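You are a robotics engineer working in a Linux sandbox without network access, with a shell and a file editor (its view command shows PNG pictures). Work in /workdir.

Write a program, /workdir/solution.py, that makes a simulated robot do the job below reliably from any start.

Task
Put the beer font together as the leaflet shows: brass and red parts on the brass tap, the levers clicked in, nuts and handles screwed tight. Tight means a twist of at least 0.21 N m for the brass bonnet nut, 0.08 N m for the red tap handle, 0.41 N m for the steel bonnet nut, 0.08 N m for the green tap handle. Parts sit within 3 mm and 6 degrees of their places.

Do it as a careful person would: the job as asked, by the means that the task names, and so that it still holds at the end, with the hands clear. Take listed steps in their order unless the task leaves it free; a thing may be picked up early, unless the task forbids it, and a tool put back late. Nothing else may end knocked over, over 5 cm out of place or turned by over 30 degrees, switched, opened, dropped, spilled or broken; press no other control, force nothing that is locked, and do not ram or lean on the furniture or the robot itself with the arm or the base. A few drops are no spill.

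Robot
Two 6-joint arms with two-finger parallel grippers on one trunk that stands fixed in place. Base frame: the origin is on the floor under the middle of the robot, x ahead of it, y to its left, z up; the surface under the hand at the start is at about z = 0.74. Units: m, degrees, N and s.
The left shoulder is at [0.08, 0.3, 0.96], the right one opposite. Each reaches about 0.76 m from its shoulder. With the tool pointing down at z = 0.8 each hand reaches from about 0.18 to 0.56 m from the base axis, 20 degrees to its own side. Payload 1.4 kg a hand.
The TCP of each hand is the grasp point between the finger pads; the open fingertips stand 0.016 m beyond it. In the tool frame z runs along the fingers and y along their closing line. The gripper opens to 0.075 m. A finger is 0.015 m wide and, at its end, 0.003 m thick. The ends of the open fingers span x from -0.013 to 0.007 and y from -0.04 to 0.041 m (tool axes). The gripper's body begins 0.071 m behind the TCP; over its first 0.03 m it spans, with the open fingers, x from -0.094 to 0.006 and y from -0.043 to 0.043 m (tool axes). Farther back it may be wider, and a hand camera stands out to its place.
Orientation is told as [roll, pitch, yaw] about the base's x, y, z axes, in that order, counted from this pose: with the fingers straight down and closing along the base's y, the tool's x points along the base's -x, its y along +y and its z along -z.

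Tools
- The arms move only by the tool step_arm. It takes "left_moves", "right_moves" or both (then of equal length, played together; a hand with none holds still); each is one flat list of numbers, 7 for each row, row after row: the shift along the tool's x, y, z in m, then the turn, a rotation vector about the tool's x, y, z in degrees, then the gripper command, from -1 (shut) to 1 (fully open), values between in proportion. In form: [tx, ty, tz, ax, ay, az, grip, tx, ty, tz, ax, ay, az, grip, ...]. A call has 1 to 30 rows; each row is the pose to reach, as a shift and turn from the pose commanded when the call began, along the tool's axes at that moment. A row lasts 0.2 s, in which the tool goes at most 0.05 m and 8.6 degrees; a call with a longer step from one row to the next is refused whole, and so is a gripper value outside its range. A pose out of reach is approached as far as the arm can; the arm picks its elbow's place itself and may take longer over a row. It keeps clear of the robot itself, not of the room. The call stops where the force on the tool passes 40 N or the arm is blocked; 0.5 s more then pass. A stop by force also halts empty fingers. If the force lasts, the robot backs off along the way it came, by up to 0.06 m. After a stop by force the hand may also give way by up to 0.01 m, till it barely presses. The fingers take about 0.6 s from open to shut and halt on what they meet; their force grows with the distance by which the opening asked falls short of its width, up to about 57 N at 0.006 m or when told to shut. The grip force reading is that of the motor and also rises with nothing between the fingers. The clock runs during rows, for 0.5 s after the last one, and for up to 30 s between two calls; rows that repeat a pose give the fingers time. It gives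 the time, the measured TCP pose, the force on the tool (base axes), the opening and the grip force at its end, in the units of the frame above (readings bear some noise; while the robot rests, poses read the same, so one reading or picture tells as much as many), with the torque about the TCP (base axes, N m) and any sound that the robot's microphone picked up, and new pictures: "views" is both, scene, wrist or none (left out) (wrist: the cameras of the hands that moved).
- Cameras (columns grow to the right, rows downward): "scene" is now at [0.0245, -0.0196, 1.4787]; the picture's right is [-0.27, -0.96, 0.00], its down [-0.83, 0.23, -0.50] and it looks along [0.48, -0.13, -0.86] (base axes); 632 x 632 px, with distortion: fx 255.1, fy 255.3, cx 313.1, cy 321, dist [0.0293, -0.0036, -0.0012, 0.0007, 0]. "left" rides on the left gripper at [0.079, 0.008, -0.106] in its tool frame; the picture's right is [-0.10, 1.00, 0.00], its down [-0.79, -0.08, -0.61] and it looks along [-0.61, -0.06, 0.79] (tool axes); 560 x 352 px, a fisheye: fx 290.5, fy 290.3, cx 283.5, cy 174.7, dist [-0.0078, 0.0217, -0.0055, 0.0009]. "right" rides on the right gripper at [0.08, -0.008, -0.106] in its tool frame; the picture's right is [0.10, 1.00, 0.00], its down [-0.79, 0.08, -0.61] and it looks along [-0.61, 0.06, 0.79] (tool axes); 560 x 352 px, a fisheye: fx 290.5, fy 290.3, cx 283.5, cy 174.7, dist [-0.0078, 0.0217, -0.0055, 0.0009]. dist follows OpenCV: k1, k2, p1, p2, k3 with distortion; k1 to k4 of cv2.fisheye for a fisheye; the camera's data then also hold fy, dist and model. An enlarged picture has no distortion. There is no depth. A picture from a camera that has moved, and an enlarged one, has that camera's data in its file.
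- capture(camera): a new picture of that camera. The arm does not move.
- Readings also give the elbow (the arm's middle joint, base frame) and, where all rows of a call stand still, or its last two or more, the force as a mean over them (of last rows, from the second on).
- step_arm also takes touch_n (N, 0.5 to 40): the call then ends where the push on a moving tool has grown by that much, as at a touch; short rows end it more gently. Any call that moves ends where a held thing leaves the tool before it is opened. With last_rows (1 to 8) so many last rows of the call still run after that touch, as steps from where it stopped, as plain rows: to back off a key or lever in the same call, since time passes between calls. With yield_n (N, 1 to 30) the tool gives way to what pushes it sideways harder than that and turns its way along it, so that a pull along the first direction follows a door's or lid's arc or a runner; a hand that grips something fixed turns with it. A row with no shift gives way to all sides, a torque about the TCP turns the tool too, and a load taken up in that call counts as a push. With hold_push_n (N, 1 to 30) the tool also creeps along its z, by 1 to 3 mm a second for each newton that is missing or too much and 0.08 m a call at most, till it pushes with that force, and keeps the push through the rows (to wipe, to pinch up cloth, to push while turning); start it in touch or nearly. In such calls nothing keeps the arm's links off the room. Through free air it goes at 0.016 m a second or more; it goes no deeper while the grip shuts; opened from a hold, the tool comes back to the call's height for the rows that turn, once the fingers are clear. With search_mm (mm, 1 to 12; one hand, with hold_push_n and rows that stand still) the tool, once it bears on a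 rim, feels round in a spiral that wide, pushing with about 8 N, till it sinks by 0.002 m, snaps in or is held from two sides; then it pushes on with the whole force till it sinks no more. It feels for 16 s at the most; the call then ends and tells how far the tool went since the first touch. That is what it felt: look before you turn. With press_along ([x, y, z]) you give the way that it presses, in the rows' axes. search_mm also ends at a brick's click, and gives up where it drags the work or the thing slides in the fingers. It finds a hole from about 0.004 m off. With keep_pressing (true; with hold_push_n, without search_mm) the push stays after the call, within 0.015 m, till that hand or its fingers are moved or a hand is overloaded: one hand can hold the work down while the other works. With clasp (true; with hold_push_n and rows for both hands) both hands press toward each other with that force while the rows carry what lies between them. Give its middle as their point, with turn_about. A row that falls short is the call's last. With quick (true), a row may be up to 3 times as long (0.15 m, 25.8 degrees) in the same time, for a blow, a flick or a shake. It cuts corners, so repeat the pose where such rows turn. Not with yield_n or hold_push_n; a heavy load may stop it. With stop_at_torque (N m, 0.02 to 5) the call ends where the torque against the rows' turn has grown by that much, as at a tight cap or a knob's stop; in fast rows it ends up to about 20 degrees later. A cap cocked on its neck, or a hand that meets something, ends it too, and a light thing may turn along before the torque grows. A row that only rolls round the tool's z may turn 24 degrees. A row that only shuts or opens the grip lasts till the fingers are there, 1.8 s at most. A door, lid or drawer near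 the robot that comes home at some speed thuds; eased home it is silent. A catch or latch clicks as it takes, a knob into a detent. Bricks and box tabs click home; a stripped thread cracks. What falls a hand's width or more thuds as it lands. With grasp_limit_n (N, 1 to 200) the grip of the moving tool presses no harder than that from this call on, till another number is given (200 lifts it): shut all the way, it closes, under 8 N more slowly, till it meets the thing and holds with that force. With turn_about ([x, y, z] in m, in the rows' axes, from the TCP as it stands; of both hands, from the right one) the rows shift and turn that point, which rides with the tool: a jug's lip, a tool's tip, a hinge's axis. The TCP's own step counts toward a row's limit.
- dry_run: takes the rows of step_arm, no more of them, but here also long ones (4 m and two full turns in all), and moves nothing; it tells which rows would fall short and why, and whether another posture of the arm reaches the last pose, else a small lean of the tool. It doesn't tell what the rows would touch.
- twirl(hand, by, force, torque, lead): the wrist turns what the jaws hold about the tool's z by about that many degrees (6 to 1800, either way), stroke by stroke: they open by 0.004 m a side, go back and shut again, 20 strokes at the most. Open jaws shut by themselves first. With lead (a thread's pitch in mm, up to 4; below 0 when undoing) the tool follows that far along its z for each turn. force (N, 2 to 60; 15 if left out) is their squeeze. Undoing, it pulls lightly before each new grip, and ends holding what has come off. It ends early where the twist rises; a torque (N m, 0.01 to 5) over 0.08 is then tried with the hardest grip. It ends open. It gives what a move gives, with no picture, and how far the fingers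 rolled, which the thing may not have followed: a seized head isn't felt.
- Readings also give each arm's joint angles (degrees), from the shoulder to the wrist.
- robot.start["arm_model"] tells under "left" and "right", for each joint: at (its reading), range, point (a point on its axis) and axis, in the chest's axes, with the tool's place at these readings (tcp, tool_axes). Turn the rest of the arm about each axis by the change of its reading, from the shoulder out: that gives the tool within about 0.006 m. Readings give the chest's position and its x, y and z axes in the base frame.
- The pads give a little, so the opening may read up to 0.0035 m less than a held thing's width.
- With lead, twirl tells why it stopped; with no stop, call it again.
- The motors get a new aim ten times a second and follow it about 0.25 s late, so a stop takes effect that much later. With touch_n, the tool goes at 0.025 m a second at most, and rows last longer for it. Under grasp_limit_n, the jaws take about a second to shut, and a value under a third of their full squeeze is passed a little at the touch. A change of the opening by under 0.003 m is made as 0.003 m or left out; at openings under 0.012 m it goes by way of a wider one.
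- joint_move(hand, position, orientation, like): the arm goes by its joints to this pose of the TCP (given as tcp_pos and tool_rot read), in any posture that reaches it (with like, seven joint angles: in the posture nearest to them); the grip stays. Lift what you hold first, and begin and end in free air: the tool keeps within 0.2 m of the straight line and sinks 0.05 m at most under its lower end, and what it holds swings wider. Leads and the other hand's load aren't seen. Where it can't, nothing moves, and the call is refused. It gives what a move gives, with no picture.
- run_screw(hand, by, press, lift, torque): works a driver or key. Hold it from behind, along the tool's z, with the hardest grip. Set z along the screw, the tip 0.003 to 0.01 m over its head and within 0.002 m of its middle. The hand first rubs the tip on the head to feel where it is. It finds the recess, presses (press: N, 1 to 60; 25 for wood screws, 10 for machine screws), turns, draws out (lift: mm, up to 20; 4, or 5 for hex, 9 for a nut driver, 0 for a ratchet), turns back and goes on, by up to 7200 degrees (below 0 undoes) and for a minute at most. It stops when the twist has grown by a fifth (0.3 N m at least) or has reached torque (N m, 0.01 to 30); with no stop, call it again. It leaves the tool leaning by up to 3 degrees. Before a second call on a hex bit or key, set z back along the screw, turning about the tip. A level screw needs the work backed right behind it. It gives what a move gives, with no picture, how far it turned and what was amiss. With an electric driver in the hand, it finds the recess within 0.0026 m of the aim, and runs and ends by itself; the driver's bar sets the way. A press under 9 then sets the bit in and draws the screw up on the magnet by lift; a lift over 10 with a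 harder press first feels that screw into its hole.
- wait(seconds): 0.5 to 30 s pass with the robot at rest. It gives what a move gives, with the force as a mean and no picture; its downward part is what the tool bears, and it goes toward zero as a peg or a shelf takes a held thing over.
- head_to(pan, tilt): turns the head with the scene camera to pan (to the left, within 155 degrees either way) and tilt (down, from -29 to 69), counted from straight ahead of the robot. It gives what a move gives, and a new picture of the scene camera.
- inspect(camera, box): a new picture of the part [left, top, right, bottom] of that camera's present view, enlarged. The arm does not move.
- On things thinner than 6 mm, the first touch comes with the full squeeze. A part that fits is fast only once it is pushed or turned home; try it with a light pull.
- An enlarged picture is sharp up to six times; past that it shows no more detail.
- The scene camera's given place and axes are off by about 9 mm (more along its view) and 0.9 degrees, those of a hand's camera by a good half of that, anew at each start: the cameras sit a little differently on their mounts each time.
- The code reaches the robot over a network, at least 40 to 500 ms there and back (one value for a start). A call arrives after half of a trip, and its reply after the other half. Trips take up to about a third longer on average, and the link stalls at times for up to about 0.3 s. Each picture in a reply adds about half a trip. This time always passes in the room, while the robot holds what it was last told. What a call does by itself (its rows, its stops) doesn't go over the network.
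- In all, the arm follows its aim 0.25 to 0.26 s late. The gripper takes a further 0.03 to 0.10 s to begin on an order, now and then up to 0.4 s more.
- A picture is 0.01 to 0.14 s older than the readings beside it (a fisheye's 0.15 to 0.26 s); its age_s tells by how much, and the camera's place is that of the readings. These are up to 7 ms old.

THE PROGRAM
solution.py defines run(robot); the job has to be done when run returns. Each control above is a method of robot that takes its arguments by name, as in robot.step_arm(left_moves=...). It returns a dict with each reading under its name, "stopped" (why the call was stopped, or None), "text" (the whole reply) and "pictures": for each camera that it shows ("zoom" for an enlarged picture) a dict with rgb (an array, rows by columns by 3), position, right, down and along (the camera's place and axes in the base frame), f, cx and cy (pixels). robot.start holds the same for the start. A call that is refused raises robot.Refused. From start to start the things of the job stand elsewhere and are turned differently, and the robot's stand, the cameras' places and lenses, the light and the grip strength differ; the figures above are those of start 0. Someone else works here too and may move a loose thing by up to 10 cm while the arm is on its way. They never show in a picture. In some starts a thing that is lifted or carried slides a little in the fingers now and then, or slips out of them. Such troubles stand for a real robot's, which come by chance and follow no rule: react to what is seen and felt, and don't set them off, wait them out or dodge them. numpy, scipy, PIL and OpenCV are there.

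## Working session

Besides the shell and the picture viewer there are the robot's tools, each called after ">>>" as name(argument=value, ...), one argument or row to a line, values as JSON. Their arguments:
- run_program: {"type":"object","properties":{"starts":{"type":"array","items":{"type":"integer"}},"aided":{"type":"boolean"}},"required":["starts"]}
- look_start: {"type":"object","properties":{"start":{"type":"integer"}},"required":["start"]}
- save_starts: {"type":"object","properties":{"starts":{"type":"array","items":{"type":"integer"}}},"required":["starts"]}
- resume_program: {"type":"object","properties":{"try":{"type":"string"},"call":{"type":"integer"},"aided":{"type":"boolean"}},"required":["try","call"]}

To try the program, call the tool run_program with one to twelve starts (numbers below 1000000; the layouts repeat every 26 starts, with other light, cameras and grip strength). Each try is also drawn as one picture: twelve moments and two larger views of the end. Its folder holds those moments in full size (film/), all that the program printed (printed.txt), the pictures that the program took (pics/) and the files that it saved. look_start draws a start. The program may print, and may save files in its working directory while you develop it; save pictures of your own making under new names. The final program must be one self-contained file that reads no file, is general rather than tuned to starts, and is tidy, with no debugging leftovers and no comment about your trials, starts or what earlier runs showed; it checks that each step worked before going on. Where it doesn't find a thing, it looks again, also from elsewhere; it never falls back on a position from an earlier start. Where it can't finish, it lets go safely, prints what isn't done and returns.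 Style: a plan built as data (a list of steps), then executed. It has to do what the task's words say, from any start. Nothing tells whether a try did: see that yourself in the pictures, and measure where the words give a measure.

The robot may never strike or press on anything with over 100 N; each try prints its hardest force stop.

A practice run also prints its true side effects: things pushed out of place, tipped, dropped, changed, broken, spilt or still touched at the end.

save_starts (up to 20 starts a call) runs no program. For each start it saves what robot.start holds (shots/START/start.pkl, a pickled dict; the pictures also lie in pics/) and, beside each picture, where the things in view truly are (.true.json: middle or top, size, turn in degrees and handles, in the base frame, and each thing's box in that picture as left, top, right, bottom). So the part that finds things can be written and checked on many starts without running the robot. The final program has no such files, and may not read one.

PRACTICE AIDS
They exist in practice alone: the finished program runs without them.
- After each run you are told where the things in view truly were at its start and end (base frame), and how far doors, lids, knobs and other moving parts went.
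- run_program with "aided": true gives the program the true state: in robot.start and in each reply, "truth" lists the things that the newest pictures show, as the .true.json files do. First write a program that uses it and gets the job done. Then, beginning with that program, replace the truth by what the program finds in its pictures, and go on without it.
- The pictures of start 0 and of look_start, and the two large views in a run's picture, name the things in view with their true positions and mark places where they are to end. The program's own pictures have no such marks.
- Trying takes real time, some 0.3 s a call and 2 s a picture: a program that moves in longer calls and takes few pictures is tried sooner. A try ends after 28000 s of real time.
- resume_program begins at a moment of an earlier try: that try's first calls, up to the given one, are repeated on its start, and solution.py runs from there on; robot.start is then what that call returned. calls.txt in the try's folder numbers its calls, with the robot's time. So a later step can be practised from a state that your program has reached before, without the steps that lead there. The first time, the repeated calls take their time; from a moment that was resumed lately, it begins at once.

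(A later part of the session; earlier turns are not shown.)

```bash
cd /workdir; cat src/c_motion.py
```

```text
# ---------------------------------------------------------------------------------------------- motion

STIFFNESS = np.array([200, 300, 350, 14, 14, 20])
FAR = 0.03


@dataclass
class Solid:
    """A box, or a drum about its z axis, swollen by a radius; with two zero sides it is a rod."""
    frame: np.ndarray
    half: np.ndarray
    radius: float = 0.0
    drum: bool = False

    def __post_init__(self):
        self.extent = abs(self.frame[:3, :3]) @ self.half + self.radius

    def distance(self, points):
        local = abs((points - self.frame[:3, 3]) @ self.frame[:3, :3])
        if self.drum:
            local[..., 0], local[..., 1] = np.hypot(local[..., 0], local[..., 1]), 0
        over = local - self.half
        return np.linalg.norm(np.maximum(over, 0), axis=-1) + np.minimum(over.max(-1), 0) - self.radius


def block(frame, low, high, radius=0.0):
    """A solid between two corners, given in millimetres in a frame."""
    low, high = np.multiply(low, MM), np.multiply(high, MM)
    return Solid(frame @ pose((low + high) / 2), np.maximum((high - low) / 2 - radius * MM, 0), radius * MM)


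def rod(frame, start, end, radius):
    start, end = np.multiply(start, MM), np.multiply(end, MM)
    return Solid(frame @ along((start + end) / 2, end - start), np.array([0, 0, np.linalg.norm(end - start) / 2]), radius * MM)


FINGER = ((16, -5, 2), (10, -12, 4), (3, -18, 6), (-5, -25, 8), (-14, -34, 11), (-25, -45, 17), (-38, -62, 25), (-50, -99, 36), (-67, -99, 36))


def finger(gap, way, cuts=FINGER):
    """Points in millimetres on one finger, from cuts across it: z, the x of its slanted edge, and its thickness."""
    return [(x, way * (gap / MM / 2 + y), z, 0) for z, back, thick in cuts for x in np.linspace(7, back, 2 + int(-back / 14)) for y in (0, thick)]


def finger_balls(gap):
    return np.array(finger(gap, 1) + finger(gap, -1)) * MM


# Rows of x, y, z and radius, with a margin, in the axes of the tool and of the arm's links.
HAND_BALLS = MM * np.array([(x, y, -80, 18) for x in (-88, -58, -28, -4) for y in (-34, -12, 12, 34)]
                           + [(-44, 0, z, 38) for z in (-110, -140, -175)] + [(-88, 0, -110, 22)]
                           + [(x, 0, -124, 14) for x in (0, 20, 40, 60)] + [(85, y, -120, 21) for y in (-9, 9)])
LINK_BALLS = {1: MM * np.array([(0, 0, z, 48) for z in range(-240, 1, 48)]),
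              2: MM * np.array([(x, 0, 0, 44) for x in range(-240, 1, 40)]),
              3: MM * np.array([(50, 0, 0, 42), (72, 0, 0, 49), (20, 0, 45, 34)])}


def screen(balls, margin=0.7 * MM):
    """The faces of the convex hull around some balls, as something that blocks a camera's view."""
    points = balls[:, None, :3] + (balls[:, None, 3:] + margin) * unit(list(itertools.product((-1, 1), repeat=3))) * 1.3
    return ConvexHull(points.reshape(-1, 3)).equations


def screened(screens, points, eye):
    blocked = np.zeros(len(points), bool)
    for faces in screens:
        there, here = points @ faces[:, :3].T + faces[:, 3], faces[:, :3] @ eye + faces[:, 3]
        share = there / (there - here + 1e-12)
        entry, leave = np.where(there > here, share, 0).max(1), np.where(there < here, share, 1).min(1)
        blocked |= (np.maximum(entry, 0) < np.minimum(leave, 1)) & (here > 0).any()
    return blocked


def least_distance(frames, balls, solids):
    """How far some balls that ride on a frame stay from all solids and above the bench, for each of many frames."""
    points = apply(frames, balls[:, :3])
    least = np.minimum(FAR, 4 * (points[..., 2] - balls[:, 3] - TABLE).min(-1) + 8 * MM)
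    low, high = (points - balls[:, 3:]).min(-2) - FAR, (points + balls[:, 3:]).max(-2) + FAR
    for solid in solids:
        near = ((solid.frame[:3, 3] + solid.extent > low) & (solid.frame[:3, 3] - solid.extent < high)).all(-1)
        if near.any():
            least[near] = np.minimum(least[near], (solid.distance(points[near]) - balls[:, 3]).min(-1))
    return least


class Link:
    """The robot's controls, with the newest of each reading kept."""

    def __init__(self, robot):
        self.robot = robot
        self.readings = dict(robot.start)

    def call(self, control, **arguments):
        reply = getattr(self.robot, control)(**arguments)
        self.readings.update(reply)
        return reply


class Hand:
    """One arm with its gripper and camera. Poses given and returned are true ones, not the motors' readings."""

    def __init__(self, link, side, calibration):
        self.link, self.side, self.calibration = link, side, calibration
        self.arm = calibration.arms[side]
        self.grip, self.aim = 1.0, self.read
        self.lens = View(link.readings['pictures'][side])
        self.mount = inverse(self.read) @ self.lens.told

    def reading(self, name):
        return np.array(self.link.readings[f'{self.side}_{name}'], float)

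    @property
    def q(self):
        return np.radians(self.reading('joint angles'))[Arm.JOINTS]

    @property
    def read(self):
        return pose(self.reading('tcp_pos'), Rotation.from_euler('xyz', self.reading('tool_rot'), degrees=True).as_matrix() @ TOOL_DOWN)

    @property
    def tool(self):
        return self.calibration.correction(self.side, self.q) @ self.read

    @property
    def gap(self):
        return float(self.reading('finger_gap'))

    def joints(self, tools):
        """The motors' angles that bring the tool to these poses."""
        q = self.arm.solve(tools)
        return q - self.calibration.error(self.side, q)

    def tools(self, q):
        return self.arm.forward(q + self.calibration.error(self.side, q))

    def slack(self, tools):
        return self.arm.slack(self.joints(tools))

    def clearance(self, tools, gap, solids, load=None):
        """How far fingers, hand, arm and load stay from the solids, and the hand from its own arm, at each pose."""
        links = self.arm.chain(np.nan_to_num(self.arm.solve(tools)))[0]
        riders = [(tools, finger_balls(gap)), (tools, HAND_BALLS), (links[2], LINK_BALLS[2]), (links[3], LINK_BALLS[3])]
        least = [least_distance(*rider, solids) for rider in riders + ([] if load is None else [(tools, load)])]
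        own = rod(np.eye(4), (0, 0, -330), (0, 0, -60), 50).distance(apply(inverse(links[1]) @ tools, HAND_BALLS[:, :3]))
        return np.min(least + [(own - HAND_BALLS[:, 3]).min(-1)], 0)

    def solids(self):
        """This arm as something for the other one to keep clear of."""
        links, tool = self.arm.chain(self.arm.solve(self.tool))
        return [rod(links[1], (0, 0, -330), (0, 0, 0), 60), rod(links[2], (-245, 0, 0), (0, 0, 0), 55),
                rod(links[3], (0, 0, 0), (75, 0, 0), 55), block(tool, (-110, -65, -210), (110, 65, 25))]

    def follow(self, tools, push=None, **options):
        """Aim at the poses in turn, a row each. A push (force and torque, for all or for each) is
        made by aiming as far beyond the pose as the soft joints will give."""
        q = self.joints(np.reshape(tools, (-1, 4, 4)))
        if np.isnan(q).any():
            raise Trouble('a pose is out of reach')
        if push is not None:
            q = q + np.einsum('nij,ni->nj', self.arm.jacobian(q), np.broadcast_to(push, q.shape)) / STIFFNESS
        return self.send(self.arm.forward(q), **options)

    def send(self, aims, **options):
        """Pass through aims that are given in the motors' own terms; returns the last reply."""
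        aims = np.concatenate([line(a, b, 0.045, 8.2 * DEG) for a, b in zip([self.aim, *aims], aims)])
        for first in range(0, len(aims), 30):
            steps = inverse(self.aim) @ aims[first:first + 30]
            rows = np.c_[steps[:, :3, 3], np.degrees(rotation_vector(steps[:, :3, :3])), np.full(len(steps), self.grip)]
            reply = self.link.call('step_arm', **{f'{self.side}_moves': rows.ravel().tolist()}, **options)
            self.aim = self.read if reply['stopped'] else aims[first:first + 30][-1]
            if reply['stopped']:
                break
        return reply

    def reset_aim(self):
        """Rows count from the last aim, so set that to a known pose: the one that is read now."""
        self.aim = self.read
        self.link.call('joint_move', hand=self.side, position=self.reading('tcp_pos').tolist(),
                       orientation=self.reading('tool_rot').tolist(), like=self.reading('joint angles').tolist())

    def move(self, goal, step=0.02, **options):
        return self.follow(line(self.tool, goal, step), **options)

    def nudge(self, goal, step=0.02, **options):
        """Move the aim by as much as the tool is off a goal, which makes up for sag and friction."""
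        q = self.arm.solve(self.aim) + self.joints(goal) - self.joints(self.tool)
        if np.isnan(q).any():
            raise Trouble('a pose is out of reach')
        return self.send(line(self.aim, self.arm.forward(q), step), **options)

    def settle(self, goal, within=1 * MM, tries=3):
        for _ in range(tries):
            miss = inverse(self.tool) @ goal
            if np.linalg.norm(miss[:3, 3]) < within and np.linalg.norm(rotation_vector(miss[:3, :3])) < 1 * DEG:
                break
            if self.nudge(goal)['stopped']:
                raise Trouble('the hand met something')

    def hold_still(self, rows=1, **options):
        return self.link.call('step_arm', **{f'{self.side}_moves': [0, 0, 0, 0, 0, 0, self.grip] * rows}, **options)

    def open(self, gap):
        self.grip = float(np.clip(2 * gap / FULL_GAP - 1, -1, 1))
        self.hold_still(2)

    def squeeze(self, force):
        self.grip = -1.0
        self.hold_still(3, grasp_limit_n=force)

    def route(self, goal, gap, solids, load=None, margin=0.015):
        """Poses along a free way to the goal, found by joining random waypoints to both ends; or None."""
        ends = np.array([self.q, self.joints(goal)])
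        room = self.clearance(self.tools(ends), gap, solids, load) - 2 * MM

        def between(a, b):
            return np.linspace(a, b, 2 + int(abs(b - a).sum() / (3 * DEG)))

        def free(a, b):
            q = between(a, b)
            needed = np.minimum(margin, (room + 0.02 * abs(q[:, None] - ends).sum(-1)).min(1))
            return all((self.clearance(self.tools(q[::k]), gap, solids, load) >= needed[::k]).all() for k in (6, 1))

        random, trees = np.random.default_rng(0), [[[ends[0]]], [[ends[1]]]]
        for attempt in range(400):
            spread = min(attempt, 60) * 0.5 * DEG
            via = ends[0] + random.random() * (ends[1] - ends[0]) + spread * (random.normal(size=6) - [0, 0.8, 0.4, 0, 0, 0])
            if attempt and self.arm.slack(via) < 3 * DEG:
                continue
            nearest = [min(tree, key=lambda way: abs(way[-1] - via).sum()) for tree in trees]
            joined = [free(way[-1], via) for way in nearest]
            if all(joined):
                way = nearest[0] + [via] + nearest[1][::-1]
                return thin_out(self.tool, self.tools(np.concatenate([between(a, b) for a, b in zip(way, way[1:])])))
            for tree, way, ok in zip(trees, nearest, joined):
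                if ok:
                    tree.append(way + [via])
        return None

    def look(self, point=None, half=0.05):
        """A picture from the hand's camera: all of its view, or what lies within half of a point."""
        if point is None:
            view = View(self.link.call('capture', camera=self.side)['pictures'][self.side])
        else:
            box = zoom_box(self.lens, self.camera(self.tool), point, half)
            view = View(self.link.call('inspect', camera=self.side, box=box)['pictures']['zoom'])
        view.frame, view.screens = self.camera(self.tool), self.screens(self.tool)[:5]
        return view

    def screens(self, tool):
        """Fingers, palm, wrist and arm as things that block a camera's view."""
        pieces = [finger(self.gap, way, cuts) for way in (1, -1) for cuts in (FINGER[:6], FINGER[5:])]
        pieces += [[(x, y, z, 0) for x in (-99, 7) for y in (-46, 46) for z in (-67, -92)], [(-44, 0, z, 32) for z in (-110, -190)]]
        pieces = [np.c_[apply(tool, piece[:, :3]), piece[:, 3]] for piece in (np.array(piece) * MM for piece in pieces)]
        joints = np.array([[*link[:3, 3], 0.045] for link in self.arm.chain(self.arm.solve(tool))[0]])
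        return [screen(piece) for piece in pieces + [joints[k:k + 2] for k in range(3)]]

    def camera(self, tools):
        return tools @ self.mount @ small_pose(self.calibration.seats[self.side])


class Head:
    """The scene camera, turned to the bench once and left there."""

    def __init__(self, link, calibration):
        self.link, self.calibration = link, calibration
        self.lens = View(link.call('head_to', pan=0, tilt=60)['pictures']['scene'])

    @property
    def frame(self):
        return self.lens.told @ small_pose(self.calibration.head)

    def look(self, point, half):
        view = View(self.link.call('inspect', camera='scene', box=zoom_box(self.lens, self.frame, point, half))['pictures']['zoom'])
        view.frame = self.frame
        return view


def thin_out(start, tools, step=0.04, turn=8 * DEG):
    """As few of the closely spaced poses as a row's limits allow."""
    kept = [start]
    for tool, following in zip(tools, tools[1:]):
        change = inverse(kept[-1]) @ following
        if np.linalg.norm(change[:3, 3]) > step or np.linalg.norm(rotation_vector(change[:3, :3])) > turn:
            kept.append(tool)
    return np.array(kept[1:] + [tools[-1]])


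def zoom_box(lens, frame, point, half):
    middle = lens.project(np.asarray(point, float), frame)
    reach = min(lens.focal[0] * half / np.linalg.norm(point - frame[:3, 3]), lens.size.min() / 2 - 1)
    middle = np.clip(middle, reach, lens.size - 1 - reach)
    return [int(round(v)) for v in (*(middle - reach), *(middle + reach))]
```

```bash
cd /workdir; cat src/d_vision.py src/e_models.py
```

```text
# ---------------------------------------------------------------------------------------------- shapes and their edges

class Lathe:
    """A turned body about the z axis of a frame, from its cross-section: (radius, height) corners in millimetres."""
    GRID = 0.1 * MM

    def __init__(self, corners, frame=np.eye(4), smooth=()):
        self.corners, self.frame, self.smooth = np.array(corners, float) * MM, frame, smooth
        self.low = self.corners[:, 1].min() - 5 * self.GRID
        cells = np.round((self.corners - [0, self.low]) / self.GRID).astype(np.int32)
        section = cv2.fillPoly(np.zeros(cells.max(0)[::-1] + 6, np.uint8), [cells], 1)
        self.section = cv2.erode(section, np.ones((5, 5), np.uint8)) > 0

    def solid(self, frame):
        (_, low), (radius, high) = self.corners.min(0), self.corners.max(0)
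        return Solid(frame @ self.frame @ pose(UP * (low + high) / 2), np.array([radius, radius, (high - low) / 2]), drum=True)

    def contains(self, points):
        local = apply(inverse(self.frame), points)
        column, row = np.hypot(local[:, 0], local[:, 1]) / self.GRID, (local[:, 2] - self.low) / self.GRID
        return self.section[np.clip(row, 0, len(self.section) - 1).astype(int), np.minimum(column, self.section.shape[1] - 1).astype(int)]

    def edges(self, eye, spacing):
        """Points and tangents along the rims and along the outline that an eye sees."""
        x, y, z = apply(inverse(self.frame), eye)
        points, tangents = [], []
        for k, (radius, height) in enumerate(self.corners):
            if radius and k not in self.smooth:
                a = np.linspace(0, 2 * np.pi, int(2 * np.pi * radius / spacing) + 1, endpoint=False)
                points.append(np.c_[radius * np.cos(a), radius * np.sin(a), height + 0 * a])
                tangents.append(np.c_[-np.sin(a), np.cos(a), 0 * a])
        for (r0, z0), (r1, z1) in zip(self.corners, self.corners[1:]):
            cosine = (r0 + (z - z0) * (r1 - r0) / (z1 - z0)) / max(np.hypot(x, y), 1e-9) if z1 > z0 and r0 else 2
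            for a in np.arctan2(y, x) + np.arccos(cosine) * np.array([1, -1]) if abs(cosine) < 1 else ():
                ends = np.array([[r * np.cos(a), r * np.sin(a), h] for r, h in ((r0, z0), (r1, z1))])
                points.append(dots(*ends, spacing))
                tangents.append(unit(ends[1] - ends[0]) + 0 * points[-1])
        return apply(self.frame, np.concatenate(points)), np.concatenate(tangents) @ self.frame[:3, :3].T


class Brick:
    """A box between two corners in millimetres."""

    def __init__(self, low, high):
        self.low, self.high = np.multiply(low, MM), np.multiply(high, MM)

    def solid(self, frame):
        return block(frame, self.low / MM, self.high / MM)

    def contains(self, points):
        return ((points > self.low + 0.2 * MM) & (points < self.high - 0.2 * MM)).all(-1)

    def edges(self, eye, spacing):
        corners = np.array(list(itertools.product(*zip(self.low, self.high))))
        pairs = [(a, b) for a, b in itertools.combinations(corners, 2) if (a != b).sum() == 1]
        points = [dots(a, b, spacing) for a, b in pairs]
        return np.concatenate(points), np.concatenate([unit(b - a) + 0 * p for (a, b), p in zip(pairs, points)])


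def dots(start, end, spacing):
    count = int(round(np.linalg.norm(end - start) / spacing))
    return start + (np.arange(count)[:, None] + 0.5) / max(count, 1) * (end - start)


def skin(shape, spacing=5 * MM):
    """Points all round a shape."""
    return np.concatenate([piece.edges(eye, spacing)[0] for piece in shape for eye in ([9, 0, 0], [0, 9, 0])])


def hidden(points, eye, contains, reach=0.15):
    """Which points an eye can't see because a body is in between."""
    steps = np.linspace(0, 1, 36) ** 1.7 * reach
    probes = points[:, None] + unit(eye - points)[:, None] * steps[:, None]
    return contains(probes.reshape(-1, 3)).reshape(len(points), -1).any(1)


def visible_edges(shape, eye, spacing, cover=()):
    """The edges of a shape (a list of pieces) that neither itself nor the covering pieces hide."""
    points, tangents = map(np.concatenate, zip(*(piece.edges(eye, spacing) for piece in shape)))
    seen = ~hidden(points, eye, lambda probes: np.any([piece.contains(probes) for piece in (*shape, *cover)], 0))
    return points[seen], tangents[seen]


def edge_field(view, blur):
    """For each pixel how surely an edge passes close by, as a vector with twice the angle of its normal."""
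    if not view.fields:
        light = cv2.GaussianBlur(np.log(view.rgb.astype(np.float32) + 12), (0, 0), 1.1)
        gx, gy = cv2.Sobel(light, -1, 1, 0) / 8, cv2.Sobel(light, -1, 0, 1) / 8
        tensor = np.dstack([(gx * gx - gy * gy).mean(-1), (2 * gx * gy).mean(-1)])
        power = np.linalg.norm(tensor, axis=-1) + 1e-9
        ridge = (power / cv2.dilate(power, np.ones((3, 3), np.uint8))) ** 2
        view.fields[0] = tensor * (ridge / (power + 0.025 ** 2))[..., None]
    level = max(0.7, 2 ** (round(2 * np.log2(blur)) / 2))
    if level not in view.fields:
        spread = cv2.GaussianBlur(view.fields[0], (0, 0), level) * np.hypot(level, 0.7) * 1.4
        view.fields[level] = spread / np.maximum(np.linalg.norm(spread, axis=-1, keepdims=True), 1)
    return view.fields[level]


def agreement(view, points, tangents, frames, blur):
    """For each pose and edge point, from -1 to 1, how well the picture shows that edge; blur is in metres."""
    places = apply(frames, points)
    pixels = view.project(places)
    way = unit(view.project(places + 0.3 * MM * tangents @ np.swapaxes(frames[..., :3, :3], -1, -2)) - pixels)
    scale = view.focal[0] / np.median(np.linalg.norm(places - view.position, axis=-1))
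    values = sample(edge_field(view, blur * scale), pixels)
    return view.inside(pixels, 2) * (values[..., 0] * (way[..., 1] ** 2 - way[..., 0] ** 2) - 2 * values[..., 1] * way[..., 0] * way[..., 1])


class Match:
    """Scores poses of a shape against pictures. What is visible is settled once, at a nearby pose, and edges
    that crowd together there share their weight."""

    def __init__(self, views, shape, frame, spacing, cover=()):
        self.sights = []
        for view in views:
            points, tangents = visible_edges(shape, apply(inverse(frame), view.position), spacing, cover)
            places = apply(frame, points)
            seen = view.inside(view.project(places), 4) & ~screened(view.screens, places, view.position)
            if seen.sum() >= 8:
                rays = unit(places[seen] - view.position) * np.linalg.norm(frame[:3, 3] - view.position)
                weights = 1 / np.exp(-(cdist(rays, rays) / spacing) ** 2).sum(1)
                self.sights.append((view, points[seen], tangents[seen], weights / weights.sum()))

    def score(self, frames, blur):
        scores = [agreement(view, points, tangents, frames, blur) @ weights for view, points, tangents, weights in self.sights]
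        return np.mean(scores, 0) if scores else 0 * frames[..., 0, 0]


def moved(frame, centre, changes):
    """A pose shifted and turned about one of its points by each row of six numbers, in base axes."""
    changes = np.asarray(changes, float)
    return shifted(turned(frame, apply(frame, centre), rotation(changes[..., 3:])), changes[..., :3])


def fit(views, shape, frame, freedom, centre=(0, 0, 0), blurs=(1.5 * MM, 0.6 * MM, 0.2 * MM), spacing=1.5 * MM, cover=(), pull=0.004):
    """The pose near a guess at which a shape's edges fit the pictures best, and its score.

    Each row of freedom is one way in which the guess may be off, at its usual size.
    """
    random, freedom = np.random.default_rng(0), np.atleast_2d(freedom)
    best, spread = np.zeros(len(freedom)), np.eye(len(freedom))
    for stage, blur in enumerate(blurs):
        match = Match(views, shape, moved(frame, centre, best @ freedom), spacing, cover)
        for turn in range(5):
            tries = random.multivariate_normal(best, spread, 90 if stage or turn else 150 * len(freedom))
            tries[0] = best
            scores = match.score(moved(frame, centre, tries @ freedom), blur)
            order = np.argsort(pull * (tries ** 2).sum(1) - scores)
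            best, score = tries[order[0]], scores[order[0]]
            offsets = tries[order[:14]] - best
            spread = 0.25 * spread * (turn > 0 or stage > 0) + offsets.T @ offsets / 14 + 1e-6 * np.eye(len(best))
    return moved(frame, centre, best @ freedom), float(score)


def freedom(shift=(0, 0, 0), turn=(0, 0, 0), axes=np.eye(3)):
    """Rows for fit: shifts in millimetres along the given axes and turns in degrees about them."""
    rows = np.diag(np.r_[np.multiply(shift, MM), np.multiply(turn, DEG)]) @ np.kron(np.eye(2), axes.T)
    return rows[abs(rows).sum(1) > 0]


def tint(rgb, colour):
    """How surely each pixel has a colour, from 0 to 1."""
    red, green, blue = np.moveaxis(np.log(rgb.astype(np.float32) + 8), -1, 0)
    warm, yellow = red - green, green - blue
    grey = (0.3 - np.hypot(warm, yellow)) / 0.15
    conditions = {'red': [(warm - 0.9 * yellow - 0.45) / 0.25],
                  'green': [(-warm - 0.1) / 0.2, (yellow - 0.1) / 0.15],
                  'brass': [(yellow - 0.5 * warm - 0.27) / 0.1, (warm + 0.05) / 0.1],
                  'steel': [grey],
                  'white': [grey, (green - 4.3) / 0.3],
                  'black': [grey + 1, (4.6 - green) / 0.3]}
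    return np.clip(np.min(conditions[colour], 0), 0, 1)


def outline(view, points):
    """The convex outline of some points in a picture."""
    return cv2.convexHull(np.round(np.clip(view.project(points), -1e4, 1e4)).astype(np.int32))


def painted(view, points, colour):
    """The share of a colour within the outline of some points."""
    hull = outline(view, points)
    left, top, width, height = cv2.boundingRect(np.clip(hull, 0, view.size - 1).astype(np.int32))
    inner = cv2.fillConvexPoly(np.zeros((height, width), np.uint8), hull - [left, top], 1)
    return float((tint(view.rgb[top:top + height, left:left + width], colour) * inner).sum() / max(inner.sum(), 1))


def templates(view, shape, frame, spacing, stride):
    """Weights for a shape's edges and colour, weights for edges that run on beyond its ends, and the pixel at which both begin."""
    points, tangents = visible_edges(shape, apply(inverse(frame), view.position), spacing)
    low, high = points[:, 2].min(), points[:, 2].max()
    beyond = points + UP * 0.45 * (high - low) * np.sign(points[:, 2:] - (low + high) / 2)
    runs_on = (frame[2, 2] < 0.7) & (abs(tangents[:, 2]) > 0.7) & ((beyond[:, 2] < low) | (beyond[:, 2] > high))
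    layer = np.repeat([0, 1], [len(points), runs_on.sum()])
    points, tangents = np.r_[points, beyond[runs_on]], np.r_[tangents, tangents[runs_on]]
    pixels = view.project(apply(frame, points)) / stride
    way = unit(view.project(apply(frame, points + MM * tangents)) / stride - pixels)
    corner = np.floor(pixels.min(0)).astype(int) - 4
    columns, rows = np.round(pixels - corner).astype(int).T
    out = np.zeros((2, rows.max() + 5, columns.max() + 5, 3), np.float32)
    out[layer, rows, columns, :2] = np.c_[way[:, 1] ** 2 - way[:, 0] ** 2, -2 * way[:, 0] * way[:, 1]]
    out /= np.linalg.norm(out[0], axis=-1).sum()
    inner = cv2.fillConvexPoly(np.zeros(out.shape[1:3], np.uint8), outline(view, apply(frame, skin(shape[:1]))) // stride - corner, 1)
    rim = cv2.dilate(inner, np.ones((7, 7), np.uint8)) - inner
    out[0, ..., 2] = 0.6 * (inner / inner.sum() - rim / rim.sum())
    return out, corner


def search(bench, shape, stances, colour, blur, count, trust=1.0, cell=0.2):
    """The poses on the whole bench map at which a shape's edges and colour fit best, in any of some stances, and their scores.

    Trust weighs the two layers of the edge field and the colour, pixel by pixel.
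    """
    stride = max(1, round(blur / bench.step))
    layers = np.dstack([edge_field(bench, blur / bench.step), cv2.blur(tint(bench.rgb, colour), (stride, stride))])
    coloured = ndimage.maximum_filter(cv2.blur(layers[::stride, ::stride, 2], (3, 3)), 25) > 0.4
    layers = (layers * trust)[::stride, ::stride].astype(np.float32)
    best, choice = np.zeros(coloured.shape), np.zeros(coloured.shape, int)
    side = int(cell / bench.step / stride)
    for row, column in itertools.product(range(0, len(layers), side), range(0, layers.shape[1], side)):
        middle, window = np.array([column, row]) + side // 2, np.s_[row:row + side, column:column + side]
        for k, stance in enumerate(stances if coloured[window].any() else ()):
            weights, corner = templates(bench, shape, shifted(stance, bench.place(middle * stride) * [1, 1, 0]), 1.5 * blur, stride)
            size = np.add(best[window].shape, weights.shape[1:3]) - 1
            patch = cv2.warpAffine(layers, np.c_[np.eye(2), side // 2 - corner], size[::-1])
            itself, beyond = (cv2.matchTemplate(patch, layer, cv2.TM_CCORR) for layer in weights)
            scores = (itself - np.maximum(beyond, 0)) * coloured[window]
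            choice[window][scores > best[window]] = k
            best[window] = np.maximum(best[window], scores)
    peaks = np.argwhere((best == ndimage.maximum_filter(best, 9)) & (best > 0))
    peaks = tuple(peaks[np.argsort(-best[tuple(peaks.T)])[:count]].T)
    return shifted(stances[choice[peaks]], bench.place(np.array(peaks[::-1]).T * stride) * [1, 1, 0]), best[peaks]


# ---------------------------------------------------------------------------------------------- the things of the job

def at_mm(x=0, y=0, z=0, axis=None):
    return pose(np.array([x, y, z]) * MM) if axis is None else along(np.array([x, y, z]) * MM, axis)


def drum(start, end, radius):
    length = np.linalg.norm(np.subtract(end, start))
    return Lathe([(0, 0), (radius, 0), (radius, length), (0, length)], at_mm(*start, np.subtract(end, start)))


def raised(shape, height):
    """A turned shape, moved along its axis by some millimetres."""
    return [Lathe(piece.corners / MM + [0, height], smooth=piece.smooth) for piece in shape]


SHAPES = {
    'badge': [Lathe([(0, -3), (26.5, -3), (31, -3), (31, 3), (0, 3)], at_mm(z=52, axis=(1, 0, 0))), Brick((-2, -12, 0), (2, 12, 24))],
    'lever': [Lathe([(0, 0), (4.9, 0), (7.5, 3), (7.5, 14), (3.95, 16.6), (3.95, 39.5), (4.4, 40), (4.4, 53), (3.4, 54), (0, 54)], smooth=[3, 4, 5, 6, 7])],
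    'ring': [Lathe([(4.8, 0), (11, 0.2), (11, 4.8), (5.75, 5), (4.8, 4.3)])],
    'nut': [Lathe([(13, 0), (15.5, 0), (16, 0.5), (16, 17), (15, 18), (5.1, 18), (5.1, 15), (12, 15), (12, 1)], smooth=[1, 7, 8])],
    'collar': [Lathe([(4.9, 0), (10.5, 0), (10.3, 7), (9.9, 8.8), (8.8, 10), (5.4, 10), (4.9, 9.3)], smooth=[2, 3])],
    'handle': [Lathe([(0, 16), (9.3, 16), (13.9, 84), (13.1, 90), (10.7, 93.5), (7, 95), (0, 95)], smooth=range(7)),
               Lathe([(5.8, 0), (10, 0.1), (10, 16.3), (0, 16.3), (0, 14), (4.75, 14), (4.75, 0.9)], smooth=[5])],
}

# The font's frame lies on the bench, midway below the necks of the two taps.
NECKS = {'brass': at_mm(0, 62, 236), 'steel': at_mm(0, -62, 236)}
SOCKET_FROM_NECK = at_mm(85, 0, 16)
NECK = [Lathe([(7.85, -22), (12.8, -22), (12.8, -14.8), (11.8, -14.8), (11.8, -1), (10.85, 0), (8.9, 0), (7.85, -1)], smooth=[0, 1, 3, 4])]
SOCKET = [Brick((-6, -15.5, -17), (6, 15.5, 0))]
TAP = [drum((-26, 0, -31), (56, 0, -31), 14), drum((-20, 0, -37), (-35, 0, -53), 8), drum((-35, 0, -50), (-42, 0, -80), 8)]
PLATE = [Brick((-104, -125, 0), (126, 125, 5)), Brick((-96, -112, 5), (13, 112, 23))]
TOWER = [drum((86, 0, 5), (86, 0, 12), 41), drum((86, 0, 5), (86, 0, 205), 28), drum((86, -108, 205), (86, 108, 205), 32)]
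WALL = 190
LEAFLET = [Brick((0, -210, 0), (3, 210, 306))]
LEAFLET_LEAN = 13.5 * DEG
HOLDERS = {
    'ring': [Brick((-25, -78, 0), (25, 78, 15)), drum((0, 59, 15), (0, 59, 34), 10), drum((0, -50, 15), (0, -50, 25), 4), drum((0, 5, 15), (0, 5, 25), 7)],
    'badge': [Brick((-25, -65, 0), (25, 65, 15)), Brick((-6, -46, 15), (6, -14, 30)), drum((0, 41, 15), (0, 41, 30), 4)],
}
ON_HOLDER = {'ring': at_mm(0, 5, 25), 'badge': at_mm(0, -30, 16)}
```

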